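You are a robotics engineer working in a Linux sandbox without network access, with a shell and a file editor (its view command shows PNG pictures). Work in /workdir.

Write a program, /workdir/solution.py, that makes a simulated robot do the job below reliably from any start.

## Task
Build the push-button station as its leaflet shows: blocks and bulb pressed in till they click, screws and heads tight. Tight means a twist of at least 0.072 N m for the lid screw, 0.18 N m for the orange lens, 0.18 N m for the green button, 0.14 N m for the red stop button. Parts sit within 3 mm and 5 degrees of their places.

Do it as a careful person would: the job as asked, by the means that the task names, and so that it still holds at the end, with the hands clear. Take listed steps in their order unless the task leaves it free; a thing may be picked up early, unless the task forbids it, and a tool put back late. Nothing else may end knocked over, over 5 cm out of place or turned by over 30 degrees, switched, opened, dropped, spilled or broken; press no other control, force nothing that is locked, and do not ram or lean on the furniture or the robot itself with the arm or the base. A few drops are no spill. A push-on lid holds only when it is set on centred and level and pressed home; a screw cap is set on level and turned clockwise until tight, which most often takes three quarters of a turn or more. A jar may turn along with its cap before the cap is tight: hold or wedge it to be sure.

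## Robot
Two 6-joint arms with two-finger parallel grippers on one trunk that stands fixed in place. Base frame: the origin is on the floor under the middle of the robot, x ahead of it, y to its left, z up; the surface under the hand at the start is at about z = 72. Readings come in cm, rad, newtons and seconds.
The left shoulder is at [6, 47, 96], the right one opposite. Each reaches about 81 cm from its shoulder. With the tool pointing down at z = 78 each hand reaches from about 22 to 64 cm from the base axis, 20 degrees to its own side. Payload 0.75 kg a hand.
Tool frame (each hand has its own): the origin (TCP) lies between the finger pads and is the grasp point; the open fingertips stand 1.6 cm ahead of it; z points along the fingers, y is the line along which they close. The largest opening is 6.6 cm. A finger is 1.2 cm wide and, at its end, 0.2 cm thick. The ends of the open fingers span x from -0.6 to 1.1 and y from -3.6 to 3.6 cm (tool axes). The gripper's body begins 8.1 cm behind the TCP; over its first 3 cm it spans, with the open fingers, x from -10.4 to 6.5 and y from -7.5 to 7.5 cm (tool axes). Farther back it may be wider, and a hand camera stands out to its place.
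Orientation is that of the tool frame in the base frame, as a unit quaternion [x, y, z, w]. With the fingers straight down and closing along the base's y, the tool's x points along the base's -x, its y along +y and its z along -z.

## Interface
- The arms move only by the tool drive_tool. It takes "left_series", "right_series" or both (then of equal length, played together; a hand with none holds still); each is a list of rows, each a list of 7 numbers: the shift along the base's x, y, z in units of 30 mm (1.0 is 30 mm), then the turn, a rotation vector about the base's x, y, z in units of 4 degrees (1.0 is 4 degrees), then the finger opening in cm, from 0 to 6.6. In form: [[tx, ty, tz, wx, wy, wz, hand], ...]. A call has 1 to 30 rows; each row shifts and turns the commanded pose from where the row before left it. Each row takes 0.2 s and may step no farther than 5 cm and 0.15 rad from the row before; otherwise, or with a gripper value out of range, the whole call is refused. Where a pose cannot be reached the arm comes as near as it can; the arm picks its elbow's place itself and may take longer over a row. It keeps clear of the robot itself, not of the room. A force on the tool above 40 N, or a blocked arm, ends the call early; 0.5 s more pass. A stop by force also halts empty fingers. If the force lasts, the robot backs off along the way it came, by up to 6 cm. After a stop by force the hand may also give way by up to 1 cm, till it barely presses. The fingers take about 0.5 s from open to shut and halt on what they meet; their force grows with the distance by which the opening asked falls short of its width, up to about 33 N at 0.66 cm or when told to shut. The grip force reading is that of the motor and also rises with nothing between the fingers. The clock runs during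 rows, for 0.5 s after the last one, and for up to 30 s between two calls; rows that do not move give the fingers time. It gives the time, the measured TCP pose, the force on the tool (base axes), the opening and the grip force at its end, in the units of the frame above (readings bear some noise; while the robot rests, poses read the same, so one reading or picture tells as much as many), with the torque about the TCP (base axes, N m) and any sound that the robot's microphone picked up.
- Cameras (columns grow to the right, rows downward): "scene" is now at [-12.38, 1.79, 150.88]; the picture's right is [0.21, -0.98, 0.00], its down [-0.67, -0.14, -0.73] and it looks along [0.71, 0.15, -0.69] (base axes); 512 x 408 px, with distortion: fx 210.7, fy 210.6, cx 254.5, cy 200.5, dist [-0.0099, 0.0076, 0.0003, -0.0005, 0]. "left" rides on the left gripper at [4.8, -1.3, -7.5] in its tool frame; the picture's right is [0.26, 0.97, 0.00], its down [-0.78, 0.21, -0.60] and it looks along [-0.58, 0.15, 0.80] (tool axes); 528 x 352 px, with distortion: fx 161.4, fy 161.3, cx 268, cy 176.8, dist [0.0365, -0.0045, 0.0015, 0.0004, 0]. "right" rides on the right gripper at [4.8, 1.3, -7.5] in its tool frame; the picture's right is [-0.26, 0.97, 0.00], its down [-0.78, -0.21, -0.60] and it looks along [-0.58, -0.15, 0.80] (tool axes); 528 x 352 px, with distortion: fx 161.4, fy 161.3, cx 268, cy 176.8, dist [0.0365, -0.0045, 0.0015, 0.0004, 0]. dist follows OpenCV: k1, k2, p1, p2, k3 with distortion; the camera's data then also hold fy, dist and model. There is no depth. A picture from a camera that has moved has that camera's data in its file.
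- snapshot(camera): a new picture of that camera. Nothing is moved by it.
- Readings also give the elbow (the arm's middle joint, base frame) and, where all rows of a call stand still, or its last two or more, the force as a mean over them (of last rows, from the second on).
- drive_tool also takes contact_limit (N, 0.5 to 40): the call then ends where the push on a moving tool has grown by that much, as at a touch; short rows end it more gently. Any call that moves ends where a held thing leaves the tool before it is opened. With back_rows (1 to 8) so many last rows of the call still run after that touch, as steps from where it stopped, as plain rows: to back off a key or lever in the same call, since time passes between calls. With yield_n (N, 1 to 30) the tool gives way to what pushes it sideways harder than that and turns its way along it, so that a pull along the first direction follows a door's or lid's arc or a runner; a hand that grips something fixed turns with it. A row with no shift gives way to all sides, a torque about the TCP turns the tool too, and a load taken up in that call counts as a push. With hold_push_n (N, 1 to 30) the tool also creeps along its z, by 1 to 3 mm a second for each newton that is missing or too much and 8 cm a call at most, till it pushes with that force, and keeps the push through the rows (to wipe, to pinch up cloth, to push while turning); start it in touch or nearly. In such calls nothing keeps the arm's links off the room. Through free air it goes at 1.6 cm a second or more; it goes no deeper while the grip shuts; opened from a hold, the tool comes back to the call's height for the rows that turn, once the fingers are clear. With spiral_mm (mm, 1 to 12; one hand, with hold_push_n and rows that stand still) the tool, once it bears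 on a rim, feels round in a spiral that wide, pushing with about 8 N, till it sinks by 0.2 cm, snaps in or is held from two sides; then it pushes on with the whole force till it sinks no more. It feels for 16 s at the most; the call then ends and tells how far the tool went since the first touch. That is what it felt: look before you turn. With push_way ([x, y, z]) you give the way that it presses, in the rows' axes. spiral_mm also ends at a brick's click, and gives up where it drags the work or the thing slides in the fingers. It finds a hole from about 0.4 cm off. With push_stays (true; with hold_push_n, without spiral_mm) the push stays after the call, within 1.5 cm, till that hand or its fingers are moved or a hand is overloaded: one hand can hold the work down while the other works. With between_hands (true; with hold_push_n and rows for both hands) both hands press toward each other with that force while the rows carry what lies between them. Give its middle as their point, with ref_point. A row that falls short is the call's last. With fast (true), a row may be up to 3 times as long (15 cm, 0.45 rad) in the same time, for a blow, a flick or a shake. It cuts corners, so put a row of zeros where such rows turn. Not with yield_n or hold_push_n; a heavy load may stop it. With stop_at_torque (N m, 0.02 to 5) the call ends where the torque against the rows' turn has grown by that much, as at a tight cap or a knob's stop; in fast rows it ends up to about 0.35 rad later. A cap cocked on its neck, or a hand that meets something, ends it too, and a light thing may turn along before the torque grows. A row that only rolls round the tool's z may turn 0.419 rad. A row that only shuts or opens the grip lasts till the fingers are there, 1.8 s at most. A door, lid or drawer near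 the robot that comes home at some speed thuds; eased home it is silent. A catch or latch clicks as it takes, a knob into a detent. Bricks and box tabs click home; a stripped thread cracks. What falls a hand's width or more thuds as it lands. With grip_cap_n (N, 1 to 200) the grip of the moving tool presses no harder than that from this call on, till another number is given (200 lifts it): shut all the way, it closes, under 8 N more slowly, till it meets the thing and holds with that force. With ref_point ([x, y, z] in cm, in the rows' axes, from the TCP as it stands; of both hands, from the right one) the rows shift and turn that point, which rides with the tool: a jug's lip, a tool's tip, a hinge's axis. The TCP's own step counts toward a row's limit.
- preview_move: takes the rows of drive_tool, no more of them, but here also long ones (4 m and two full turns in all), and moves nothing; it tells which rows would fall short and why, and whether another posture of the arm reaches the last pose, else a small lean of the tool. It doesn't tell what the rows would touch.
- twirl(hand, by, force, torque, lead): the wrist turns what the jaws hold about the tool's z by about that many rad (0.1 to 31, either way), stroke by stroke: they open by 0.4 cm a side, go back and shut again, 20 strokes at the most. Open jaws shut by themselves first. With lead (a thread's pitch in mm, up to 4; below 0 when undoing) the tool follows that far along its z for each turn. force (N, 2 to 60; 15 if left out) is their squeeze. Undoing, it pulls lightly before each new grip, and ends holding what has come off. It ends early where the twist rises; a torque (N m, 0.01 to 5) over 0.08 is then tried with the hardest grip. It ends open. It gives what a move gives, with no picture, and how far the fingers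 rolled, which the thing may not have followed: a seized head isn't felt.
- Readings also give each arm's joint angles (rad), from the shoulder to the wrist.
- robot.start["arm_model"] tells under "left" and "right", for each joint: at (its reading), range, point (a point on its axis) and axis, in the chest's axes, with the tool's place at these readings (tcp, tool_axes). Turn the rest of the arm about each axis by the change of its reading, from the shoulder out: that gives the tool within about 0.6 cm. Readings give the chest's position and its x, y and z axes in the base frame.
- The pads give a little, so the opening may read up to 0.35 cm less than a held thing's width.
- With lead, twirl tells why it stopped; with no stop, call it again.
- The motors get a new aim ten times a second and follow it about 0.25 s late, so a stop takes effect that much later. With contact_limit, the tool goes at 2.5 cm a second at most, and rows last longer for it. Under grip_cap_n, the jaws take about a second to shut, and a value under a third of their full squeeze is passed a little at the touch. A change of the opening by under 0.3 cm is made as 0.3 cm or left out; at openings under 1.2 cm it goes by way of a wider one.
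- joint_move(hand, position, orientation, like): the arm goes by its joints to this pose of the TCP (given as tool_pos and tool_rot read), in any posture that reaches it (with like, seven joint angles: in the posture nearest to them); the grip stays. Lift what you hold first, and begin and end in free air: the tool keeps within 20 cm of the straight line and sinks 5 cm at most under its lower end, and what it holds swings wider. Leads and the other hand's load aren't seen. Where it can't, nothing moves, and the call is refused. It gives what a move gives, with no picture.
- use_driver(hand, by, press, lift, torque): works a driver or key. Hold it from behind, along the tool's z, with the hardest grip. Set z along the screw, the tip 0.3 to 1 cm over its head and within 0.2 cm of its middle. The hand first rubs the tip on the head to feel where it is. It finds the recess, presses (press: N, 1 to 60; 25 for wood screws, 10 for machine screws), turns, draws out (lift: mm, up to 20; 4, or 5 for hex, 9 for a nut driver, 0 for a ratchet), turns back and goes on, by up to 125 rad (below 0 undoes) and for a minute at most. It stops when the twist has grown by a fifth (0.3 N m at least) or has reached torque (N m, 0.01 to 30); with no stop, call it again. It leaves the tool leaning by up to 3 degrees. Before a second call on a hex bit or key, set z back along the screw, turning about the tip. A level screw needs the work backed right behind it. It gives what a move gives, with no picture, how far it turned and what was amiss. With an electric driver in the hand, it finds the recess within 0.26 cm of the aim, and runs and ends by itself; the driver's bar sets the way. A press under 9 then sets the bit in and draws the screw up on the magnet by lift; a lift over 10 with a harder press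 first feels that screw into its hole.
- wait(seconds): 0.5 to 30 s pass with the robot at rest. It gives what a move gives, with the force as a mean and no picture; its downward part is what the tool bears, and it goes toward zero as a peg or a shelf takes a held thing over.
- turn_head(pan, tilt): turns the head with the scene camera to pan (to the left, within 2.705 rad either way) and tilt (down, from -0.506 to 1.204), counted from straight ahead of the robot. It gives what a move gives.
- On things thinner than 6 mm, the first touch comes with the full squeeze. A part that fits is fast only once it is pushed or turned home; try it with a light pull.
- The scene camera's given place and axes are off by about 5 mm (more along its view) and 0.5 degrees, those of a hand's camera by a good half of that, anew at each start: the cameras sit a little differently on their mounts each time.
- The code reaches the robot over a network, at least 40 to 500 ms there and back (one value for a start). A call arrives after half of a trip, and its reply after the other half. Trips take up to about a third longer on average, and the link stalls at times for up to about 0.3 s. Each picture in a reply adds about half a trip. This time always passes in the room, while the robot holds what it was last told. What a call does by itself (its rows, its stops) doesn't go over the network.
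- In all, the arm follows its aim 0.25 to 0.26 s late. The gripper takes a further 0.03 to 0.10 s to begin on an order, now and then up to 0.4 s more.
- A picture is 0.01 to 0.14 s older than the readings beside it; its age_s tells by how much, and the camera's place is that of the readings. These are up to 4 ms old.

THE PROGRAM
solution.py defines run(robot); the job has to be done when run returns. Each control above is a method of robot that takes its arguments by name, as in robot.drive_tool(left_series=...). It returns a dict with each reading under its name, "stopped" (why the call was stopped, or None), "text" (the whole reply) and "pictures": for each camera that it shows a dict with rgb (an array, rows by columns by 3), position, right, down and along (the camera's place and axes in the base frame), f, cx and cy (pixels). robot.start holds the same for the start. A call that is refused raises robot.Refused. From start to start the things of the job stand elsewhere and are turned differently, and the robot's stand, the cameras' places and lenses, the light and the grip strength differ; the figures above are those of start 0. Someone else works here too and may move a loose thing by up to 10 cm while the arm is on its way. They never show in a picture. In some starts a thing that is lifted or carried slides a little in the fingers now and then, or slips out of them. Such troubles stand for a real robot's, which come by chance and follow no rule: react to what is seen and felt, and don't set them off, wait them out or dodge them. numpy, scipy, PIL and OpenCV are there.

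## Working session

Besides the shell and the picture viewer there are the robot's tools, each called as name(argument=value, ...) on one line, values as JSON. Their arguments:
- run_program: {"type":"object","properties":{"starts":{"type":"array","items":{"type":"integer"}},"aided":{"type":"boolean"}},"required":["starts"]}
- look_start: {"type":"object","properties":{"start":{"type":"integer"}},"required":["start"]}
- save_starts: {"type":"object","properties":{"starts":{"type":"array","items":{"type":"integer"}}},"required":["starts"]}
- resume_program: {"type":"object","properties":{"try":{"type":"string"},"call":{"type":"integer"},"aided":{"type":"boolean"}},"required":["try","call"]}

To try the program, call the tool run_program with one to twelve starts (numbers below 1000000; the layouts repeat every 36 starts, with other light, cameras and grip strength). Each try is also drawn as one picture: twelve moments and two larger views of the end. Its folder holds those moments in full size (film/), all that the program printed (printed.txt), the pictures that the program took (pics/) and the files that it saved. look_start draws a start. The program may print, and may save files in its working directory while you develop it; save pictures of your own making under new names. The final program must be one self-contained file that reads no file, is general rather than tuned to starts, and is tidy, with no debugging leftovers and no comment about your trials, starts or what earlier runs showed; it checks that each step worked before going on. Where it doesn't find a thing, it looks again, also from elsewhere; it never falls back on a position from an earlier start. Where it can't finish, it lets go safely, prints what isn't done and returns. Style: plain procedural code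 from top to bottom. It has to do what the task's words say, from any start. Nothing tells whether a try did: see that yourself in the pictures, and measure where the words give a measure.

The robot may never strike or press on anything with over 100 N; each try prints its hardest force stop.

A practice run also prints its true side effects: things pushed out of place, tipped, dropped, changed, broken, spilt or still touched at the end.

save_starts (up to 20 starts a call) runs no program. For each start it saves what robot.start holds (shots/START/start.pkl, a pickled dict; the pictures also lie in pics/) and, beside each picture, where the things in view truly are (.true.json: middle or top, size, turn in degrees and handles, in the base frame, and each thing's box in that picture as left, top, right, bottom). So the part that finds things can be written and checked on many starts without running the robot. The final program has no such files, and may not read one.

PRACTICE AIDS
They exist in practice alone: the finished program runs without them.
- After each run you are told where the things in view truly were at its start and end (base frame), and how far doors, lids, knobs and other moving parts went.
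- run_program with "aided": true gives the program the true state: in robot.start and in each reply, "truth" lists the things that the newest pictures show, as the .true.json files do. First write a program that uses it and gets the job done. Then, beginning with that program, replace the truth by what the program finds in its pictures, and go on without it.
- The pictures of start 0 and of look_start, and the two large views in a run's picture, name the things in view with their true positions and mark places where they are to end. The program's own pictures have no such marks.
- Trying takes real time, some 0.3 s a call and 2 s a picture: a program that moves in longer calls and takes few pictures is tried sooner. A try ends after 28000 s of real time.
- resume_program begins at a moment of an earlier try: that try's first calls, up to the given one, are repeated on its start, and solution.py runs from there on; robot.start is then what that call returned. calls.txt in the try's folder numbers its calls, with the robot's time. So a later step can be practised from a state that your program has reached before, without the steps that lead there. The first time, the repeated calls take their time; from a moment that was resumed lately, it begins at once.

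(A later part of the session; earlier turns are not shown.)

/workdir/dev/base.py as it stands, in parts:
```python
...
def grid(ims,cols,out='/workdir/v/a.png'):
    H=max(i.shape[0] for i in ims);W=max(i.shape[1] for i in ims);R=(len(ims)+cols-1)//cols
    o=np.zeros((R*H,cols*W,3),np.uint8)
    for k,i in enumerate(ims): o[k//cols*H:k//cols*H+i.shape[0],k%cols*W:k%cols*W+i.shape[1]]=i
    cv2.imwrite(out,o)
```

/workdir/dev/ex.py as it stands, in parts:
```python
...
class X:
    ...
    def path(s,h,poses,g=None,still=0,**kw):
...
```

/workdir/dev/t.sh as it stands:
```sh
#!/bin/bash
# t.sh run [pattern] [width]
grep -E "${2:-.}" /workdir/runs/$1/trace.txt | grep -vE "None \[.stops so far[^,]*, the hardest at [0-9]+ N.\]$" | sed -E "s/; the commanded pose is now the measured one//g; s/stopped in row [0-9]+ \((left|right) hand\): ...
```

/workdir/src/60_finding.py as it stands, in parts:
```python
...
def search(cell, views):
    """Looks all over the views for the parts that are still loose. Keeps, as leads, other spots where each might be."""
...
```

run_program(starts=[1,3,6,7,9,10,13,14,17,19,20,21], aided=true)

```text
start 1: the program ran to its end; ended at 4121 s after 2104 calls; force stops 0; side effects: none; picture: runs/049_start1/film.png
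truly, at the start (base frame, cm): station lid middle [33.8, -5.0, 74.8], turned -90.0 degrees; white legend plate middle [53.7, 28.5, 73.3], turned -169.0 degrees; black legend plate middle [30.7, 21.3, 73.3], turned 160.0 degrees; red legend plate middle [42.4, 36.7, 72.4], turned -80.0 degrees; white lamp block middle [31.5, 10.6, 73.8], turned 9.0 degrees; green switch block middle [56.1, -3.7, 73.8], turned -89.0 degrees; red switch block middle [60.7, 13.4, 72.9], turned 4.0 degrees; pilot bulb middle [36.4, 21.8, 73.5], turned 48.0 degrees; lid screw middle [42.3, -21.8, 74.9], turned -90.0 degrees; lid screw middle [42.3, -26.2, 74.9], turned -90.0 degrees; orange lens middle [33.4, -17.1, 74.2], turned -105.0 degrees; green button middle [24.9, -34.8, 73.8], turned 138.0 degrees; red stop button middle [29.3, -23.5, 74.3], turned 25.0 degrees; station case middle [45.3, -5.0, 74.8], turned -90.0 degrees; button kit board middle [41.3, -5.0, 73.6], turned -90.0 degrees; red screwdriver middle [50.3, -29.5, 74.4], turned 90.0 degrees
truly, at the end (base frame, cm): station lid middle [33.5, -9.7, 78.3], turned -89.0 degrees; white legend plate middle [32.7, -5.2, 79.7], turned -88.0 degrees; black legend plate middle [32.8, -9.8, 79.7], turned -90.0 degrees; red legend plate middle [32.9, -14.3, 79.7], turned -89.0 degrees; white lamp block middle [27.0, 9.8, 73.8], turned 131.0 degrees; green switch block middle [56.1, -3.7, 73.8], turned -127.0 degrees; red switch block middle [60.7, 13.4, 72.9], turned 4.0 degrees; pilot bulb middle [36.5, 21.7, 73.5], turned -41.0 degrees; lid screw middle [40.2, -23.1, 73.2], turned 17.0 degrees; orange lens middle [33.4, -5.1, 80.8], turned -105.0 degrees; green button middle [33.5, -9.7, 80.4], turned 107.0 degrees;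 red stop button middle [33.6, -14.3, 81.0], turned 36.0 degrees; red screwdriver middle [50.3, -29.5, 74.4], turned 90.0 degrees
FAILED set the left screw in

start 3: the program ran to its end; ended at 2248 s after 1299 calls; force stops 0; side effects: none; picture: runs/049_start3/film.png
truly, at the start (base frame, cm): station lid middle [34.1, 10.1, 74.8], turned -64.0 degrees; white legend plate middle [48.9, 44.6, 72.4], turned -4.0 degrees; black legend plate middle [47.6, 29.0, 73.3], turned -90.0 degrees; red legend plate middle [47.6, 35.5, 73.3], turned -90.0 degrees; white lamp block middle [36.2, 24.6, 73.8], turned -65.0 degrees; green switch block middle [58.8, 10.0, 73.8], turned 33.0 degrees; red switch block middle [59.8, 16.6, 73.8], turned 81.0 degrees; pilot bulb middle [46.4, 19.4, 73.5], turned 88.0 degrees; lid screw middle [47.3, -11.8, 74.9], turned -90.0 degrees; lid screw middle [47.3, -16.2, 74.9], turned -90.0 degrees; orange lens middle [33.1, -20.5, 74.2], turned -170.0 degrees; green button middle [29.1, -6.8, 73.5], turned -95.0 degrees; red stop button middle [30.5, -14.3, 74.3], turned 127.0 degrees; button kit board middle [46.3, 5.0, 73.6], turned -90.0 degrees; station case middle [50.3, 5.0, 74.8], turned -90.0 degrees; red screwdriver middle [55.3, -19.5, 74.4], turned 90.0 degrees
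truly, at the end (base frame, cm): station lid middle [37.6, -12.9, 78.3], turned -90.0 degrees; white legend plate middle [36.9, -8.3, 79.7], turned -89.0 degrees; black legend plate middle [36.9, -12.9, 79.7], turned -90.0 degrees; red legend plate middle [36.9, -17.5, 79.7], turned -91.0 degrees; white lamp block middle [36.1, 24.3, 73.8], turned -81.0 degrees; green switch block middle [58.7, 9.8, 73.8], turned 73.0 degrees; red switch block middle [59.6, 16.4, 73.8], turned 137.0 degrees; lid screw middle [37.5, -20.7, 78.0], turned -89.0 degrees; lid screw middle [37.6, -5.1, 78.0], turned -79.0 degrees; orange lens middle [37.6, -8.3, 80.8], turned -171.0 degrees; green button middle [37.6, -12.9, 80.4], turned -86.0 degrees; red stop button middle [37.6, -17.5, 81.0], turned 127.0 degrees; red screwdriver middle [55.2, -19.7, 74.4], turned 90.0 degrees; station case middle [37.6, -12.9, 74.8], turned -90.0 degrees

start 6: the program ran to its end; ended at 3412 s after 1869 calls; force stops 0; side effects: none; picture: runs/049_start6/film.png
truly, at the start (base frame, cm): station lid middle [34.2, 8.2, 74.8], turned 104.0 degrees; white legend plate middle [58.2, 35.7, 73.4], turned -179.0 degrees; black legend plate middle [33.6, 21.9, 73.3], turned 130.0 degrees; red legend plate middle [46.3, 38.3, 72.9], turned 88.0 degrees; white lamp block middle [30.0, -11.0, 73.8], turned 126.0 degrees; green switch block middle [58.6, 14.0, 73.8], turned 77.0 degrees; red switch block middle [61.2, 9.6, 73.8], turned -8.0 degrees; pilot bulb middle [31.0, -5.6, 73.5], turned -25.0 degrees; lid screw middle [47.3, -16.8, 74.9], turned -90.0 degrees; lid screw middle [47.3, -21.2, 74.9], turned -90.0 degrees; orange lens middle [40.4, -15.4, 74.2], turned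 -74.0 degrees; green button middle [30.9, -26.9, 73.8], turned 63.0 degrees; red stop button middle [31.9, -18.2, 74.3], turned -168.0 degrees; button kit board middle [46.3, 0.0, 73.6], turned -90.0 degrees; station case middle [50.3, 0.0, 74.8], turned -90.0 degrees; red screwdriver middle [55.3, -24.5, 74.4], turned 90.0 degrees
truly, at the end (base frame, cm): station lid middle [38.0, -11.9, 78.3], turned -90.0 degrees; white legend plate middle [37.2, -7.3, 79.7], turned -88.0 degrees; black legend plate middle [37.3, -11.9, 79.7], turned -89.0 degrees; red legend plate middle [37.4, -16.5, 79.7], turned -89.0 degrees; white lamp block middle [29.9, -11.0, 73.8], turned 136.0 degrees; green switch block middle [58.6, 13.9, 73.8], turned 128.0 degrees; red switch block middle [61.2, 9.5, 73.8], turned -29.0 degrees; pilot bulb middle [31.0, -5.7, 73.5], turned -25.0 degrees; lid screw middle [42.4, -18.5, 75.6], turned -81.0 degrees; orange lens middle [37.9, -7.3, 80.8], turned -127.0 degrees; green button middle [38.0, -11.9, 80.4], turned 56.0 degrees; red stop button middle [38.0, -16.5, 81.0], turned -160.0 degrees; red screwdriver middle [55.3, -24.6, 74.4], turned 90.0 degrees; station case middle [38.0, -11.9, 74.8], turned -90.0 degrees
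FAILED set the left screw in

start 7: the program ran to its end; ended at 2610 s after 1326 calls; force stops 0; side effects: none; picture: runs/049_start7/film.png
truly, at the start (base frame, cm): station lid middle [33.0, 7.3, 74.8], turned 83.0 degrees; white legend plate middle [53.8, 38.9, 73.3], turned 160.0 degrees; black legend plate middle [42.6, 29.0, 73.3], turned -90.0 degrees; red legend plate middle [42.6, 35.5, 73.3], turned -90.0 degrees; white lamp block middle [43.3, 22.5, 74.5], turned -90.0 degrees; green switch block middle [55.7, 1.6, 73.8], turned 165.0 degrees; red switch block middle [58.0, 11.3, 73.8], turned 0.0 degrees; pilot bulb middle [31.0, 31.1, 73.5], turned -8.0 degrees; lid screw middle [42.3, -11.8, 74.9], turned -90.0 degrees; lid screw middle [42.3, -16.2, 74.9], turned -90.0 degrees; orange lens middle [38.7, -33.4, 73.8], turned -96.0 degrees; green button middle [30.1, -29.6, 73.8], turned 162.0 degrees; red stop button middle [26.5, -17.6, 74.3], turned -2.0 degrees; station case middle [45.3, 5.0, 74.8], turned -90.0 degrees; button kit board middle [41.3, 5.0, 73.6], turned -90.0 degrees; red screwdriver middle [50.3, -19.5, 74.4], turned 90.0 degrees
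truly, at the end (base frame, cm): station lid middle [32.4, -9.9, 78.3], turned -89.0 degrees; white legend plate middle [31.7, -5.4, 79.7], turned -88.0 degrees; black legend plate middle [31.7, -9.9, 79.7], turned -90.0 degrees; red legend plate middle [31.8, -14.5, 79.7], turned -91.0 degrees; white lamp block middle [43.3, 22.4, 74.5], turned -90.0 degrees; green switch block middle [55.6, 1.6, 73.8], turned -178.0 degrees; red switch block middle [58.1, 11.2, 73.7], turned 0.0 degrees; pilot bulb middle [31.1, 31.1, 73.5], turned 39.0 degrees; orange lens middle [32.4, -5.3, 80.8], turned 179.0 degrees; green button middle [32.4, -9.9, 80.4], turned 164.0 degrees; red stop button middle [32.5, -14.5, 81.0], turned 13.0 degrees; red screwdriver middle [50.3, -19.6, 74.4], turned 90.0 degrees

start 9: the program ran to its end; ended at 3187 s after 1732 calls; force stops 0; side effects: pb bulb on the floor; picture: runs/049_start9/film.png
truly, at the start (base frame, cm): station lid middle [33.4, 1.3, 74.8], turned -85.0 degrees; white legend plate middle [45.5, 43.1, 73.1], turned -166.0 degrees; black legend plate middle [27.8, 28.2, 73.3], turned -12.0 degrees; red legend plate middle [42.6, 35.5, 73.3], turned -90.0 degrees; white lamp block middle [34.1, 15.8, 73.8], turned -73.0 degrees; green switch block middle [59.8, 34.4, 73.3], turned 0.0 degrees; red switch block middle [56.5, 14.6, 73.8], turned 4.0 degrees; pilot bulb middle [26.5, 1.7, 73.5], turned 20.0 degrees; lid screw middle [42.3, -11.8, 74.9], turned -90.0 degrees; lid screw middle [42.3, -16.2, 74.9], turned -90.0 degrees; orange lens middle [25.9, -9.7, 74.2], turned 83.0 degrees; green button middle [26.4, -19.1, 73.8], turned -26.0 degrees; red stop button middle [33.8, -12.0,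 74.3], turned -90.0 degrees; station case middle [45.3, 5.0, 74.8], turned -90.0 degrees; button kit board middle [41.3, 5.0, 73.6], turned -90.0 degrees; red screwdriver middle [50.3, -19.5, 74.4], turned 90.0 degrees
truly, at the end (base frame, cm): station lid middle [31.4, -10.9, 78.3], turned -88.0 degrees; white legend plate middle [30.5, -6.4, 79.7], turned -87.0 degrees; black legend plate middle [30.6, -10.9, 79.7], turned -89.0 degrees; red legend plate middle [30.9, -15.5, 79.7], turned -89.0 degrees; white lamp block middle [25.7, 17.0, 73.8], turned -157.0 degrees; green switch block middle [59.9, 34.3, 73.3], turned 0.0 degrees; red switch block middle [56.5, 14.5, 73.8], turned 0.0 degrees; pilot bulb middle [40.4, 24.0, 0.6], turned -116.0 degrees; lid screw middle [31.1, -3.1, 77.7], turned -94.0 degrees; orange lens middle [31.2, -6.3, 80.8], turned 141.0 degrees; green button middle [31.4, -10.9, 80.4], turned 6.0 degrees; red stop button middle [31.5, -15.5, 81.0], turned -93.0 degrees; red screwdriver middle [50.3, -19.8, 74.2], turned 93.0 degrees; station case middle [31.4, -10.9, 74.8], turned -88.0 degrees

start 10: the program ran to its end; ended at 4660 s after 2038 calls; force stops 0; side effects: none; picture: runs/049_start10/film.png
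truly, at the start (base frame, cm): station lid middle [33.8, -5.0, 74.8], turned -90.0 degrees; white legend plate middle [44.2, 37.5, 72.4], turned -13.0 degrees; black legend plate middle [31.5, 24.1, 73.3], turned -19.0 degrees; red legend plate middle [52.9, 33.7, 72.4], turned -101.0 degrees; white lamp block middle [34.7, 9.3, 73.8], turned -83.0 degrees; green switch block middle [59.5, 13.8, 72.9], turned 87.0 degrees; red switch block middle [54.1, 16.7, 73.8], turned -55.0 degrees; pilot bulb middle [27.5, -6.6, 73.5], turned -33.0 degrees; lid screw middle [42.3, -21.8, 74.9], turned -90.0 degrees; lid screw middle [42.3, -26.2, 74.9], turned -90.0 degrees; orange lens middle [27.0, -13.4, 74.2], turned -86.0 degrees; green button middle [25.4, -38.7, 73.8], turned -125.0 degrees; red stop button middle [33.1, -18.0, 74.3], turned 84.0 degrees; button kit board middle [41.3, -5.0, 73.6], turned -90.0 degrees; station case middle [45.3, -5.0, 74.8], turned -90.0 degrees; red screwdriver middle [50.3, -29.5, 74.4], turned 90.0 degrees
truly, at the end (base frame, cm): station lid middle [36.3, -1.1, 77.3], turned -94.0 degrees; white legend plate middle [36.5, 3.3, 78.1], turned -91.0 degrees; black legend plate middle [36.2, -0.8, 78.9], turned -95.0 degrees; red legend plate middle [36.0, -5.3, 79.7], turned -95.0 degrees; white lamp block middle [35.9, 9.2, 73.8], turned -103.0 degrees; green switch block middle [59.5, 13.8, 72.9], turned 87.0 degrees; red switch block middle [54.1, 16.7, 73.8], turned -100.0 degrees; pilot bulb middle [26.3, -6.0, 73.5], turned 150.0 degrees; lid screw middle [30.3, 6.7, 73.2], turned -1.0 degrees; orange lens middle [32.7, -29.3, 74.2], turned -72.0 degrees; green button middle [37.1, -0.8, 79.2], turned -115.0 degrees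; red stop button middle [39.3, -33.4, 74.3], turned 41.0 degrees; red screwdriver middle [50.3, -29.5, 74.4], turned 90.0 degrees; station case middle [32.8, -9.8, 74.8], turned -92.0 degrees
FAILED set the left screw in
FAILED screw the orange lens on tight

start 13: the program ran to its end; ended at 3158 s after 1623 calls; force stops 0; side effects: none; picture: runs/049_start13/film.png
truly, at the start (base frame, cm): station lid middle [36.2, 5.2, 74.8], turned -55.0 degrees; white legend plate middle [45.3, 44.5, 72.9], turned 53.0 degrees; black legend plate middle [47.6, 29.0, 73.3], turned -90.0 degrees; red legend plate middle [56.5, 46.8, 72.4], turned -62.0 degrees; white lamp block middle [48.3, 22.5, 74.5], turned -90.0 degrees; green switch block middle [64.2, 28.1, 73.4], turned 0.0 degrees; red switch block middle [64.9, 15.3, 73.3], turned -23.0 degrees; pilot bulb middle [36.5, 19.9, 73.5], turned -45.0 degrees; lid screw middle [47.3, -11.8, 74.9], turned -90.0 degrees; orange lens middle [33.1, -21.1, 74.2], turned -82.0 degrees; green button middle [37.6, -10.3, 73.8], turned -33.0 degrees; red stop button middle [33.9, -30.8, 74.3], turned -67.0 degrees; station case middle [50.3, 5.0, 74.8], turned -90.0 degrees; button kit board middle [46.3, 5.0, 73.6], turned -90.0 degrees; red screwdriver middle [55.3, -19.5, 74.4], turned 90.0 degrees
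truly, at the end (base frame, cm): station lid middle [37.6, -13.2, 78.3], turned -91.0 degrees; white legend plate middle [37.0, -8.6, 79.7], turned -89.0 degrees; black legend plate middle [37.0, -13.2, 79.7], turned -90.0 degrees; red legend plate middle [36.9, -17.8, 79.7], turned -90.0 degrees; white lamp block middle [48.3, 19.9, 73.8], turned 24.0 degrees; green switch block middle [64.4, 28.1, 73.3], turned 0.0 degrees; red switch block middle [65.2, 15.2, 73.2], turned -26.0 degrees; lid screw middle [37.5, -21.0, 78.0], turned 89.0 degrees; orange lens middle [37.7, -8.6, 80.8], turned -71.0 degrees; green button middle [37.6, -13.2, 80.4], turned -113.0 degrees; red stop button middle [37.6, -17.8, 81.0], turned -47.0 degrees; red screwdriver middle [55.3, -19.6, 74.4], turned 90.0 degrees; station case middle [37.7, -13.2, 74.8], turned -91.0 degrees
FAILED set the right screw in

start 14: the program ran to its end; ended at 2145 s after 1180 calls; force stops 0; side effects: none; picture: runs/049_start14/film.png
truly, at the start (base frame, cm): station lid middle [36.2, -2.9, 74.8], turned -72.0 degrees; white legend plate middle [59.6, 34.5, 72.9], turned -57.0 degrees; black legend plate middle [47.6, 19.0, 73.3], turned -90.0 degrees; red legend plate middle [47.6, 25.5, 73.3], turned -90.0 degrees; white lamp block middle [31.6, 13.6, 73.8], turned 178.0 degrees; green switch block middle [63.7, 26.4, 73.6], turned 9.0 degrees; red switch block middle [61.9, 8.4, 73.8], turned 26.0 degrees; lid screw middle [47.3, -21.8, 74.9], turned -90.0 degrees; lid screw middle [47.3, -26.2, 74.9], turned -90.0 degrees; orange lens middle [35.2, -36.8, 74.2], turned 38.0 degrees; green button middle [46.9, -41.4, 73.8], turned 85.0 degrees; red stop button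 middle [32.8, -23.5, 74.3], turned -94.0 degrees; red screwdriver middle [55.3, -29.5, 74.4], turned 90.0 degrees; button kit board middle [46.3, -5.0, 73.6], turned -90.0 degrees; station case middle [50.3, -5.0, 74.8], turned -90.0 degrees
truly, at the end (base frame, cm): station lid middle [37.9, -11.9, 78.6], turned -91.0 degrees; white legend plate middle [40.0, -28.1, 73.3], turned 122.0 degrees; black legend plate middle [37.0, -11.9, 80.0], turned -88.0 degrees; red legend plate middle [47.6, 25.5, 73.3], turned -90.0 degrees; white lamp block middle [31.6, 13.6, 73.8], turned -180.0 degrees; green switch block middle [63.7, 26.4, 73.5], turned 8.0 degrees; red switch block middle [61.9, 8.4, 73.8], turned 27.0 degrees; lid screw middle [37.7, -19.8, 78.4], turned -119.0 degrees; orange lens middle [35.2, -36.8, 74.2], turned 38.0 degrees; green button middle [46.9, -41.4, 73.8], turned 85.0 degrees; red stop button middle [44.9, -33.6, 74.3], turned -122.0 degrees; red screwdriver middle [55.3, -29.5, 74.4], turned 90.0 degrees; station case middle [38.2, -11.9, 74.8], turned -89.0 degrees
FAILED fit the white plate

start 17: the program ran to its end; ended at 3757 s after 2099 calls; force stops 0; side effects: none; picture: runs/049_start17/film.png
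truly, at the start (base frame, cm): station lid middle [33.8, -5.0, 74.8], turned -90.0 degrees; white legend plate middle [40.8, 36.0, 72.4], turned -14.0 degrees; black legend plate middle [29.4, 7.7, 73.3], turned -61.0 degrees; red legend plate middle [55.6, 36.4, 72.4], turned -17.0 degrees; white lamp block middle [26.1, 2.3, 73.8], turned -87.0 degrees; green switch block middle [56.3, 15.3, 73.8], turned 18.0 degrees; red switch block middle [59.1, 5.2, 73.5], turned 0.0 degrees; pilot bulb middle [46.1, 8.6, 73.5], turned -45.0 degrees; lid screw middle [42.3, -21.8, 74.9], turned -90.0 degrees; lid screw middle [42.3, -26.2, 74.9], turned -90.0 degrees; orange lens middle [27.1, -39.1, 74.2], turned 180.0 degrees; green button middle [25.2, -19.5, 73.8], turned 171.0 degrees; red stop button middle [27.3, -31.6, 74.3], turned 133.0 degrees; red screwdriver middle [50.3, -29.5, 74.4], turned 90.0 degrees; station case middle [45.3, -5.0, 74.8], turned -90.0 degrees; button kit board middle [41.3, -5.0, 73.6], turned -90.0 degrees
truly, at the end (base frame, cm): station lid middle [32.5, -9.4, 78.3], turned -90.0 degrees; white legend plate middle [31.9, -4.8, 79.7], turned -91.0 degrees; black legend plate middle [31.9, -9.5, 79.7], turned -89.0 degrees; red legend plate middle [31.8, -14.1, 79.7], turned -90.0 degrees; white lamp block middle [25.2, 2.3, 73.8], turned -143.0 degrees; green switch block middle [56.3, 15.3, 73.8], turned 26.0 degrees; red switch block middle [59.3, 5.2, 73.4], turned 12.0 degrees; pilot bulb middle [46.1, 8.6, 73.5], turned -45.0 degrees; green button middle [32.5, -9.4, 80.4], turned 161.0 degrees; red stop button middle [27.3, -31.6, 74.3], turned 133.0 degrees; red screwdriver middle [50.0, -29.7, 74.2], turned 92.0 degrees
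FAILED tighten the screws
FAILED screw the orange lens on tight

start 19: the program ran to its end; ended at 2814 s after 1512 calls; force stops 0; side effects: none; picture: runs/049_start19/film.png
truly, at the start (base frame, cm): station lid middle [38.8, -5.0, 74.8], turned -90.0 degrees; white legend plate middle [55.0, 35.4, 72.4], turned -25.0 degrees; black legend plate middle [47.6, 19.0, 73.3], turned -90.0 degrees; red legend plate middle [47.6, 35.3, 72.4], turned -78.0 degrees; white lamp block middle [36.5, 13.2, 73.8], turned -135.0 degrees; green switch block middle [64.4, 17.7, 73.3], turned 0.0 degrees; red switch block middle [64.1, 11.8, 73.4], turned -4.0 degrees; pilot bulb middle [31.0, 4.2, 73.5], turned 18.0 degrees; lid screw middle [47.3, -21.8, 74.9], turned -90.0 degrees; lid screw middle [47.3, -26.2, 74.9], turned -90.0 degrees; orange lens middle [33.1, -23.0, 74.2], turned 74.0 degrees; green button middle [32.6, -42.8, 73.5], turned 179.0 degrees; red stop button middle [31.6, -16.5, 74.3], turned 37.0 degrees; button kit board middle [46.3, -5.0, 73.6], turned -90.0 degrees; station case middle [50.3, -5.0, 74.8], turned -90.0 degrees; red screwdriver middle [55.3, -29.5, 74.4], turned 90.0 degrees
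truly, at the end (base frame, cm): station lid middle [37.7, -12.8, 78.3], turned -91.0 degrees; white legend plate middle [37.2, -8.1, 79.7], turned -92.0 degrees; black legend plate middle [37.0, -12.8, 79.7], turned -90.0 degrees; red legend plate middle [37.0, -17.3, 79.7], turned -89.0 degrees; white lamp block middle [36.5, 13.2, 73.8], turned -143.0 degrees; green switch block middle [64.5, 17.7, 73.3], turned 0.0 degrees; red switch block middle [64.2, 11.8, 73.4], turned -2.0 degrees; lid screw middle [28.3, -18.0, 72.8], turned 148.0 degrees; orange lens middle [37.8, -8.2, 80.8], turned -73.0 degrees; green button middle [37.7, -12.8, 80.4], turned -68.0 degrees; red stop button middle [37.6, -17.4, 81.0], turned 45.0 degrees; red screwdriver middle [55.3, -29.5, 74.4], turned 90.0 degrees; station case middle [37.7, -12.8, 74.8], turned -91.0 degrees

start 20: the program ran to its end; ended at 5839 s after 2675 calls; force stops 0; side effects: none; picture: runs/049_start20/film.png
truly, at the start (base frame, cm): station lid middle [33.8, 0.0, 74.8], turned -90.0 degrees; white legend plate middle [54.7, 40.2, 72.4], turned -5.0 degrees; black legend plate middle [29.9, 27.9, 73.3], turned 55.0 degrees; red legend plate middle [44.1, 39.4, 72.4], turned 118.0 degrees; white lamp block middle [28.7, 20.6, 73.8], turned -67.0 degrees; green switch block middle [51.8, 15.0, 73.8], turned -155.0 degrees; red switch block middle [56.8, 13.5, 73.8], turned 0.0 degrees; pilot bulb middle [32.1, 34.0, 73.5], turned 3.0 degrees; lid screw middle [42.3, -16.8, 74.9], turned -90.0 degrees; lid screw middle [42.3, -21.2, 74.9], turned -90.0 degrees; orange lens middle [33.6, -14.9, 74.2], turned -8.0 degrees; green button middle [25.2, -14.9, 73.8], turned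 -178.0 degrees; red stop button middle [26.2, 9.0, 74.3], turned -151.0 degrees; station case middle [45.3, 0.0, 74.8], turned -90.0 degrees; button kit board middle [41.3, 0.0, 73.6], turned -90.0 degrees; red screwdriver middle [50.3, -24.5, 74.4], turned 90.0 degrees
truly, at the end (base frame, cm): station lid middle [35.5, -0.7, 77.5], turned 74.0 degrees; white legend plate middle [35.4, -4.9, 79.7], turned 74.0 degrees; black legend plate middle [36.6, -0.7, 78.6], turned 75.0 degrees; red legend plate middle [37.8, 3.7, 77.5], turned 74.0 degrees; white lamp block middle [28.6, 20.6, 73.8], turned -82.0 degrees; green switch block middle [51.8, 15.0, 73.8], turned -164.0 degrees; red switch block middle [56.8, 13.5, 73.8], turned -3.0 degrees; pilot bulb middle [32.1, 33.9, 73.5], turned -83.0 degrees; lid screw middle [38.5, -19.0, 73.6], turned 85.0 degrees; orange lens middle [35.1, -4.6, 81.0], turned 96.0 degrees; green button middle [36.1, -0.4, 79.4], turned -56.0 degrees; red stop button middle [38.4, 17.0, 74.3], turned -166.0 degrees; red screwdriver middle [50.3, -24.5, 74.4], turned 90.0 degrees; station case middle [32.3, -9.6, 74.8], turned -91.0 degrees
FAILED set the left screw in
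FAILED screw the orange lens on tight

start 21: the program ran to its end; ended at 5378 s after 2808 calls; force stops 0; side effects: pb lid on the floor; pb screw1 on the floor; pb plate black on the floor; picture: runs/049_start21/film.png
truly, at the start (base frame, cm): station lid middle [32.5, -0.8, 74.8], turned -78.0 degrees; white legend plate middle [50.9, 35.9, 72.4], turned -30.0 degrees; black legend plate middle [31.1, 14.4, 73.3], turned 77.0 degrees; red legend plate middle [42.4, 31.7, 73.3], turned 100.0 degrees; white lamp block middle [44.2, 10.7, 73.8], turned 150.0 degrees; green switch block middle [58.9, 13.6, 73.5], turned 0.0 degrees; red switch block middle [56.6, 7.6, 73.8], turned -17.0 degrees; pilot bulb middle [33.3, 26.3, 73.5], turned -12.0 degrees; lid screw middle [42.3, -21.8, 74.9], turned -90.0 degrees; lid screw middle [42.3, -26.2, 74.9], turned -90.0 degrees; orange lens middle [24.9, -33.6, 74.2], turned 111.0 degrees; green button middle [24.1, -23.3, 73.5], turned -161.0 degrees; red stop button middle [32.6, -18.7, 74.3], turned 48.0 degrees; station case middle [45.3, -5.0, 74.8], turned -90.0 degrees; button kit board middle [41.3, -5.0, 73.6], turned -90.0 degrees; red screwdriver middle [50.3, -29.5, 74.4], turned 90.0 degrees
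truly, at the end (base frame, cm): white legend plate middle [21.2, -4.1, 72.4], turned -94.0 degrees; red legend plate middle [22.2, -13.1, 72.4], turned -93.0 degrees; white lamp block middle [44.2, 10.7, 73.8], turned 157.0 degrees; green switch block middle [59.0, 13.6, 73.4], turned 0.0 degrees; red switch block middle [56.6, 7.6, 73.8], turned -21.0 degrees; pilot bulb middle [33.3, 26.3, 73.5], turned -11.0 degrees; orange lens middle [24.9, -33.6, 74.2], turned 111.0 degrees; red stop button middle [39.3, -32.9, 74.3], turned 21.0 degrees; red screwdriver middle [50.3, -29.5, 74.4], turned 90.0 degrees
FAILED screw the green button on tight
```

```bash
cd /workdir && for s in 1 3 6 7 9 10 13 14 17 19 20 21; do echo "== $s"; dev/t.sh 049_start$s "INJECTED|SETBACK|FAILED" 110 | grep -v "injected drop" | sed -E 's/ [0-9]+s\]/]/; s/SETBACK the //' | paste -sd';' | cut -c1-1500; done
```

```text
== 1
[339] INJECTED right screw [40.031 -20.596 78.558];[541] left screw was not found;[626] right hand has met something on its way down;[781] left screw was not found;[927] right hand has met something on its way down;[1006] right hand has met something on its way down;[1006] FAILED set the left screw in;[1033] INJECTED black plate [29.756 8.404 75.816];[1167] left hand has met something on its way down;[1263] left hand has met something on its way down;[1685] INJECTED green button [32.719 -13.328 82.131]
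== 3
[236] INJECTED green button [42.543 -27.965 75.931];[436] INJECTED left screw [44.647 -12.541 78.37];[524] left screw has slid in the fingers;[779] INJECTED white plate [39.772 11.232 76.052]
== 6
[114] lid does not sit in its place;[348] INJECTED orange lens [42.725 -41.594 75.376];[519] INJECTED right screw [42.057 -18.717 79.697];[704] left screw was not found;[780] left screw was not found;[923] left screw was not found;[1073] left screw was not found;[1239] left screw was not gripped;[1239] FAILED set the left screw in;[1376] INJECTED red plate [38.068 6.716 76.02]
== 7
[338] INJECTED left screw [36.891 -8.161 79.952];[417] left screw was not gripped;[499] left screw has slid in the fingers;[670] INJECTED black plate [34.813 11.496 75.849];[1030] INJECTED orange lens [32.728 -6.508 82.93]
== 9
[185] INJECTED red stop button [40.256 -25.55 76.049];[398] INJECTED right screw [35.125 -16.525 81.288];[797] INJECTED screwdriver [35.11 -14.542 76.236];[1160] INJECTED white plate [33.903 -4.52 82.543]
== 10
[182] INJECTED red stop button [39.677 -33.106 76.165];[407] INJECTED left screw [35.401 -6.285 81.236];[585] left screw was not found;[722] left screw was not found;[866] left screw was not found;[1010] left screw was not found;[1010] FAILED set the left screw in;[1166] INJECTED red plate [36.795 -7.302 82.505];[1460] white plate does not sit in its place;[1482] right arm stopped: the held thing left the tool;[1670] arms could not be calibrated;[1854] arms could not be calibrated;[2038] arms could not be calibrated;[2038] FAILED screw the orange lens on tight
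== 13
[210] INJECTED green button [44.737 -26.457 75.885];[389] INJECTED right screw [37.078 -20.595 82.413];[511] right screw has slid in the fingers;[769] right screw did not go in;[852] right arm stopped: out of reach;[943] right hand has met something on its way down;[943] FAILED set the right screw in;[978] INJECTED black plate [35.897 4.574 75.875]
== 14
[328] INJECTED left screw [37.976 -3.997 82.499];[599] INJECTED white plate [41.278 -1.495 83.049];[712] white plate does not sit in its place;[795] white plate has slid in the fingers;[996] arms could not be calibrated;[1180] arms could not be calibrated;[1180] FAILED fit the white plate
== 17
[299] INJECTED right screw [39.4 -20.404 78.259];[675] INJECTED screwdriver [41.827 -13.023 74.575];[787] screwdriver was not gripped;[881] screwdriver was not gripped;[982] screwdriver was not gripped;[1099] screwdriver was not gripped;[1099] FAILED tighten the screws;[1249] INJECTED red plate [31.524 8.773 76.152];[1494] INJECTED orange lens [31.371 -10.311 82.349];[1584] orange lens was not found;[1754] orange lens was not found;[1924] orange lens was not found;[2095] orange lens was not found;[2095] FAILED screw the orange lens on tight
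== 19
[235] INJECTED orange lens [42.692 -47.695 74.99];[428] INJECTED left screw [44.465 -19.511 78.733];[552] right arm stopped: the held thing left the tool;[639] left screw was not gripped;[644] right hand has met something on its way down;[827] INJECTED black plate [38.406 6.814 76.115]
== 20
[182] INJECTED red stop button [38.731 16.767 76.217];[381] INJECTED right screw [36.761 -16.634 79.948];[593] left screw was not found;[671] left screw is not where it was;[821] left screw was not found;[964] left screw was not found;[1103] left screw is not where it was;[1103] FAILED set the left screw in;[1174] INJECTED white plate [33.466 -2.39 82.909];[1566] case is not where it was;[1755] arms could not be calibrated;[1939] arms could not be calibrated;[2123] arms could not be calibrated;[2307] arms could not be calibrated;[2307] FAILED screw the orange lens on tight;[2491] arms could not be calibrated;[2675] arms could not be calibrated
== 21
[197] INJECTED red stop button [38.888 -33.112 76.194];[392] INJECTED left screw [36.848 -12.3 79.62];[486] left screw was not gripped;[777] left screw did not go in;[1122] left screw did not go in;[1569] INJECTED red plate [30.413 11.408 75.812];[1840] case is not where it was;[2251] green button did not get tight;[2440] arms could not be calibrated;[2624] arms could not be calibrated;[2808] arms could not be calibrated;[2808] FAILED screw the green button on tight
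```

```bash
cd /workdir && cat > /tmp/an2.py <<'EOF'
import glob,re,os
n=0
for d in sorted(glob.glob('/workdir/runs/0[34]*')):
    r=os.path.basename(d)
    if r[:3]>'048' or r[:3]<'036': continue
    f=d+'/trace.txt'; out=[]
    if os.path.exists(f):
        L=open(f).readlines()
        if any('RESUMED' in l or 'INJECTED' in l for l in L): continue
        name=None
        for l in L:
            m=re.search(r'\] PLAN (.*?) (left|right) ',l)
            if m: name=m.group(1)
            if '] drivergrip' in l: name='driver'
            if 'NOTE' in l and ('left the tool' in l or 'thud' in l): out.append(l.split(']')[0][1:].split()[0]+' '+str(name)+(' left' if 'left the tool' in l else '')+(' thud' if 'thud' in l else ''))
    elif os.path.exists(d+'/printed.txt'):
        out=[l.strip()[9:60] for l in open(d+'/printed.txt') if 'left the tool' in l or 'slid in' in l]
    n+=1
    if out: print(r,out[:8])
print(n)
EOF
python /tmp/an2.py
```

```text
036_start31 ['84 lid left', '1693 driver left']
040_start26 ['149 white lamp block left', '150 white lamp block thud']
040_start5 ['959 left screw left']
041_start0 ['776 left screw left']
041_start16 ['832 left screw left']
041_start18 ['825 left screw left']
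041_start30 ['760 left screw left']
041_start35 ['162 green switch block left']
043_start45 ['the right arm stopped: stopped in row 3 (right hand']
043_start47 ['the bulb has slid in the fingers']
043_start49 ['the orange lens has slid in the fingers']
043_start50 ['the orange lens has slid in the fingers']
046_start37 ['815 left screw left']
046_start44 ['183 green switch block left']
048_start37 ['453 lid left']
048_start52 ['813 left screw left', '891 left screw left']
048_start54 ['974 left screw left', '1053 left screw left']
048_start59 ['682 left screw left']
048_start60 ['794 left screw left']
048_start68 ['931 left screw left']
56
```

```bash
cd /workdir && dev/t.sh 049_start1 . 150 | awk -F'[[ ]' '$2>=335 && $2<=1010' | grep -v "\] station"; echo; dev/t.sh 049_start6 . 150 | awk -F'[[ ]' '$2>=519 && $2<=790' | grep -v "\] station"
```

```text
[336 620s] hand .949 [.015 .04 .06 -.026 -.05 -.003] .77
[339 625s] INJECTED right screw [40.031 -20.596 78.558]
[339 625s] SETBACK injected drop
[403 748s] survey .751
[409 766s] inspect right screw .571 [42.731 -26.052 74.894]
[409 766s] PLAN right screw right True .86 [-.003 -. -1.] [. . -1.]
[411 770s] hover .67 [.027 -.036 -.001 . . -.]
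[419 783s] grip .77 .86 [-.047 -.146 -.158 .002 -.003 .002]
[421 784s] hand .809 [-.075 .04 -.025 -.045 -.036 -.002] .77
[423 787s] hand .786 [.016 -.004 .02 -.007 -.046 .002] .77
[425 789s] hand .804 [.004 .008 -.002 . .029 -.001] .77
[428 797s] aligned right screw 0 [-.013 .048 3.774 .003 .001 .002]
[430 798s] lower .35 [.022 .076 3.27 .002 .002 .002] [.2 .4 1.3]
[445 812s] sunk .639 [.073 -.024 .339] [-.4 -.3 5.5]
[454 827s] check right screw .432 [-.157 .078 .617 -.015 .05 .001]
[454 827s] CHECKPOINT set the left screw in cpu 43 real 750
[460 844s] inspect left screw .147 [42.635 -21.734 75.9]
[467 864s] inspect left screw .103 [65.606 10.087 72.462]
[474 881s] inspect left screw 0 [37.595 22.562 73.352]
[535 1002s] survey .761
[541 1021s] inspect left screw .169 [42.707 -26.183 74.881]
[541 1021s] SETBACK the left screw was not found
[550 1040s] inspect left screw .157 [42.707 -26.183 74.881]
[611 1159s] survey .769
[617 1178s] inspect left screw .292 [40.521 -23.034 73.211]
[623 1193s] inspect left screw .158 [42.664 -26.156 75.9]
[626 1204s] SETBACK the right hand has met something on its way down
[690 1327s] survey .76
[696 1346s] inspect left screw .297 [40.585 -23.097 73.071]
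[702 1361s] inspect left screw .156 [42.663 -26.166 75.9]
[706 1373s] dragging [-.966 -.259 .] [-.087 -.042 .882] [-7.2 -4.7 21.] [. . -1.]
[707 1376s] dragged [-3.067 -1.379 -.79] [1.5 1.1 -1.7]
[714 1389s] inspect left screw .276 [40.527 -22.993 73.241]
[775 1509s] survey .752
[781 1528s] inspect left screw .167 [42.713 -25.55 74.876]
[781 1528s] SETBACK the left screw was not found
[845 1652s] survey .754
[851 1671s] inspect left screw .169 [42.64 -26.445 74.895]
[912 1791s] survey .764
[918 1809s] inspect left screw .272 [40.581 -23.007 73.244]
[924 1824s] inspect left screw .144 [42.663 -26.139 75.9]
[927 1834s] SETBACK the right hand has met something on its way down
[991 1957s] survey .76
[997 1976s] inspect left screw .281 [40.556 -23.012 73.205]
[1003 1990s] inspect left screw .17 [42.702 -26.162 75.9]
[1006 2001s] SETBACK the right hand has met something on its way down
[1006 2001s] FAILED set the left screw in
[1008 2005s] CHECKPOINT fit the black plate cpu 119 real 1620

[519 908s] INJECTED right screw [42.057 -18.717 79.697]
[519 908s] SETBACK injected drop
[583 1025s] survey .764
[589 1041s] inspect right screw .554 [46.663 -21.794 74.891]
[589 1041s] PLAN right screw right True .86 [-. .002 -1.] [. . -1.]
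[591 1045s] hover .642 [-.002 .028 -.005 -. -. .]
[597 1054s] grip .79 .86 [-.097 .037 .044 .005 -.001 .007]
[599 1055s] hand .923 [.044 -.052 .007 -.011 -.023 .] .79
[601 1057s] hand .783 [.017 .024 .023 .02 -.02 .] .79
[604 1062s] hand .839 [-.02 -.002 .013 -.003 .009 .] .79
[606 1067s] aligned right screw 0 [.05 .016 3.753 .005 -.002 .003]
[609 1069s] lower .404 [.003 .002 3.216 .005 -.001 .003] [.1 .2 1.8]
[622 1080s] sunk .711 [-.061 -.078 .411] [-1.3 . 4.4]
[631 1094s] check right screw .542 [.049 -.023 .237 .004 -.003 .001]
[631 1094s] CHECKPOINT set the left screw in cpu 46 real 1022
[637 1110s] inspect left screw .163 [46.696 -17.925 74.924]
[698 1224s] survey .764
[704 1240s] inspect left screw .172 [46.25 -21.593 74.894]
[704 1240s] SETBACK the left screw was not found
[713 1258s] inspect left screw .185 [46.25 -21.593 74.894]
[774 1372s] survey .755
[780 1388s] inspect left screw .17 [46.295 -21.633 74.883]
[780 1388s] SETBACK the left screw was not found
```

```bash
cd /workdir && w(){ echo "== $1"; dev/t.sh 049_start$1 . ${4:-130} | awk -F'[[ ]' -v a=$2 -v b=$3 '$2>=a && $2<=b' | grep -vE "\] (station|hover|aligned|gripped)" | sed -E 's/ [0-9]+s\]/]/'; }; w 10 1405 1490; w 20 1480 1570; w 21 1790 1845
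```

```text
== 10
[1409] check white plate .715 [.007 -.362 .016 .006 . .02]
[1416] inspect white plate .403 [32.374 -5.355 79.677]
[1416] PLAN white plate right True 3.06 [.001 .003 -1.] [. . -1.]
[1424] grip 2.97 3.06 [.033 .012 .052 .004 -.002 .005]
[1426] hand .516 [-.049 -.046 -.034 -.025 -.003 -.007] 2.97
[1428] hand .527 [-.004 -.005 .007 -.004 -.005 -.002] 2.97
[1430] hand .519 [-.002 -. .002 .008 .009 .002] 2.97
[1438] lower .373 [.027 .009 .607 -.001 -. .002] [.2 1.1 .1]
[1444] hand .481 [. .007 -.003 -.008 -.034 -.012] 2.97
[1444] settled white plate [.011 -.336 .139 .033 -.023 .042] [-.8 1.7 6.1]
[1453] check white plate .704 [.043 -.365 .048 -.014 -.012 .019]
[1460] check white plate .673 [.004 -.367 .007 -.019 .007 .026]
[1460] SETBACK the white plate does not sit in its place
[1470] inspect white plate .312 [32.646 -4.64 79.672]
[1470] PLAN white plate right False 3.06 [-.661 .003 -.751] [. .766 -.643]
[1479] grip 2.97 3.06 [-.039 .178 .14 .008 .005 .004]
[1481] hand .779 [-.076 .009 .266 -.012 .15 -.001] 2.97
[1482] the held thing left the tool [' the held thing left the tool']
[1482] SETBACK the right arm stopped: the held thing left the tool
== 20
[1480] check white plate .86 [.018 -.01 .006 -.002 -.012 -.012]
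[1486] inspect orange lens .698 [39.273 -28.906 74.227]
[1486] PLAN orange lens right True 2.96 [-.156 -.078 -.985] [-.086 -.151 -.985]
[1494] grip 2.84 2.96 [-.164 -.014 -.021 .002 -.003 .004]
[1496] hand .716 [.031 -.01 -.044 .001 .011 -.] 2.84
[1498] hand .722 [-.005 -.023 .03 .006 .001 .] 2.84
[1500] hand .674 [-.001 .02 -.021 -.009 -.009 -.001] 2.84
[1505] lower .398 [.06 .042 .402 .005 -.002 .003] [-.1 1.2 .9]
[1509] hand .675 [.017 -.013 -.005 .007 .015 .001] 2.84
[1509] settled orange lens [.013 -.034 .249 -.01 -.019 .016] [-1.8 -.4 9.4]
[1518] check orange lens .738 [.022 .024 .29 .01 -.05 .008]
[1530] turned orange lens .144 inf .08 [-.4 1.5 5.8] 2.88 [(81.4, 142.0)]
[1545] turned orange lens .144 inf -.08 [-.77 1.61 8.28] 2.62 [(81.4, 159.0)]
[1560] turned orange lens .144 inf .09 [.1 1.3 2.8] 2.79 [(81.4, 199.0)]
[1566] SETBACK the case is not where it was
== 21
[1790] hand .673 [-.041 -.003 .072 .002 -.011 .001] 2.98
[1793] hand .712 [.005 -.001 -.008 .001 .002 -.001] 2.98
[1799] lower .499 [.003 -.008 .481 . -.003 .001] [-.3 -.1 .6]
[1803] hand .723 [-.044 -.002 .103 .005 .001 -.] 2.98
[1803] settled red plate [.1 .047 .136 .004 -.006 .003] [-2. -2.3 6.8]
[1812] check red plate .645 [.006 .055 .096 .058 -.025 -.021]
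[1812] CHECKPOINT screw the green button on tight cpu 138 real 3140
[1818] check black plate .613 [-.036 -.009 .007 .031 .01 .022]
[1824] inspect green button .481 [23.619 -23.606 73.496]
[1824] PLAN green button right True 3.0 [-.339 -.036 -.94] [-.557 .526 -.643]
[1833] grip 2.86 3.0 [-.095 -.109 -.064 -.002 .007 .004]
[1835] hand .543 [-.047 -.028 .06 -.006 -. .004] 2.86
[1837] hand .64 [-.004 -.007 .009 -.002 .002 .004] 2.86
[1840] hand .606 [.015 . -.023 .002 .002 -.001] 2.86
[1840] SETBACK the case is not where it was
[1842] hand .643 [-.009 .001 .012 . -.001 .002] 2.86
```

```bash
cd /workdir/dev && cat > mm.py <<'EOF'
import sys,glob,cv2,numpy as np
from base import grid
sz=int(sys.argv[1]); ims=[]
for spec in sys.argv[2:]:
    run,lo,hi,tags=spec.split(':'); tags=tags.split(',')
    for f in sorted(glob.glob(f'/workdir/runs/{run}/dbg/*.png')):
        if int(lo)<=int(f.split('/')[-1][:4])<=int(hi) and f.split('_')[-1][:-4] in tags:
            im=cv2.resize(cv2.imread(f),(sz,sz),interpolation=cv2.INTER_AREA); cv2.putText(im,run[4:],(4,sz-6),0,0.45,(0,255,0),1); ims.append(im)
grid(ims[:30],min(len(ims),1500//sz))
EOF
python mm.py 300 049_start10:1409:1409:station,check 049_start20:1535:1566:station 049_start21:1837:1842:station,hand; cd ..; dev/t.sh 049_start20 "station|gripped" 130 | awk -F'[[ ]' '$2>=1518 && $2<=1566';  dev/t.sh 049_start21 "station|gripped" 130 | awk -F'[[ ]' '$2>=1818 && $2<=1842'; dev/t.sh 049_start10 "station|gripped|turned" 130 | awk -F'[[ ]' '$2>=1300 && $2<=1403'
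```

```text
[1518 3264s] station .651 [.184 -.097 .177 -.004 -.064 .004]
[1518 3264s] station .619 [-.077 -.13 .276 -.008 -.031 .006]
[1518 3264s] station .631 [.235 -.141 .276 -.006 -.071 .006]
[1520 3270s] station .543 [-.122 .067 .125 .004 -.049 .]
[1528 3286s] gripped [.009 .025 -.021] [-.92 -.23 2.89] 2.88
[1536 3309s] station .504 [.043 -.059 -.025 -.011 .009 -.028]
[1544 3325s] gripped [.07 -.129 .011] [-.77 1.61 8.28] 2.62
[1550 3332s] station .537 [.063 -.176 -.055 -.001 -.013 .]
[1558 3348s] gripped [-.02 -.009 .11] [.31 .04 2.99] 2.82
[1566 3370s] station .278 [.047 -.001 -.014 .013 -.009 -.003]
[1818 3454s] station .674 [.321 -.025 .233 -.001 -.07 -.004]
[1818 3454s] station .605 [-.005 .043 .265 .005 -.027 .002]
[1818 3454s] station .634 [.287 .028 .268 -.002 -.066 -.006]
[1837 3491s] station .489 [-.116 .067 .255 . -.065 -.007]
[1840 3497s] station .344 [-.052 -.403 .424 .008 -.027 .009]
[1307 2963s] station .725 [.018 .011 .039 .003 .003 -.]
[1316 2981s] station .699 [.004 -.042 -.024 .001 .004 -.001]
[1316 2981s] station .621 [.003 .073 -.015 .007 .005 .003]
[1316 2981s] station .574 [-.078 -.094 .128 -.003 .021 .002]
[1318 2988s] station .69 [-.059 .023 -.029 -. .001 .]
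[1324 2999s] gripped [-.04 .017 .073] [.77 .47 2.76] 2.88
[1326 3005s] turned green button .144 4.754 -.05 [-.2 2.2 -.4] 2.86 [(80.6, 69.0)]
[1332 3017s] station .622 [-.164 -.026 .32 -.002 -.047 .034]
[1338 3028s] gripped [.025 -.011 .09] [.8 -.09 2.66] 2.9
[1340 3033s] turned green button .225 inf .04 [-.4 -1.2 2.3] 2.9 [(80.8, -20.0)]
[1345 3042s] station .612 [-.048 -.008 .322 -.012 -.061 .009]
[1351 3053s] gripped [.043 .059 .007] [-.77 -.17 4.95] 2.9
[1353 3057s] turned green button .225 inf .05 [.4 -.4 3.1] 2.88 [(80.8, 249.0)]
[1358 3069s] station .471 [-.096 .114 .193 -. -.069 .017]
[1364 3081s] gripped [.087 .073 .033] [-.67 .58 5.77] 2.88
[1366 3090s] turned green button .144 4.537 -.08 [-.7 . -1.3] 2.86 [(80.7, -4.0)]
[1372 3102s] station .647 [-.305 -.294 .018 -.002 -.008 -.109]
[1378 3113s] gripped [-.003 -.008 .107] [-.17 .4 1.94] 2.86
[1380 3115s] turned green button .225 .349 -.28 [.5 .2 -.9] 2.86 [(80.4, -21.0)]
[1390 3135s] station .685 [-.003 -.006 -.036 -.001 -.002 .004]
[1390 3135s] station .574 [-.011 .031 .01 .003 -.003 .003]
[1390 3135s] station .562 [-.043 -.003 .051 -.001 .003 .004]
[1396 3152s] station .669 [.003 .016 -.014 . -.002 .]
[1396 3152s] station .604 [-.006 .039 .034 .003 -.006 -.001]
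[1396 3152s] station .583 [-.064 .003 .028 -.001 .002 -.001]
[1402 3170s] station .703 [-.011 -.01 -.019 -.004 -.002 -.]
[1402 3170s] station .616 [-.031 -.009 .015 -.004 -.001 -.002]
[1402 3170s] station .58 [-.027 -.043 .043 -.002 .001 -.002]
```

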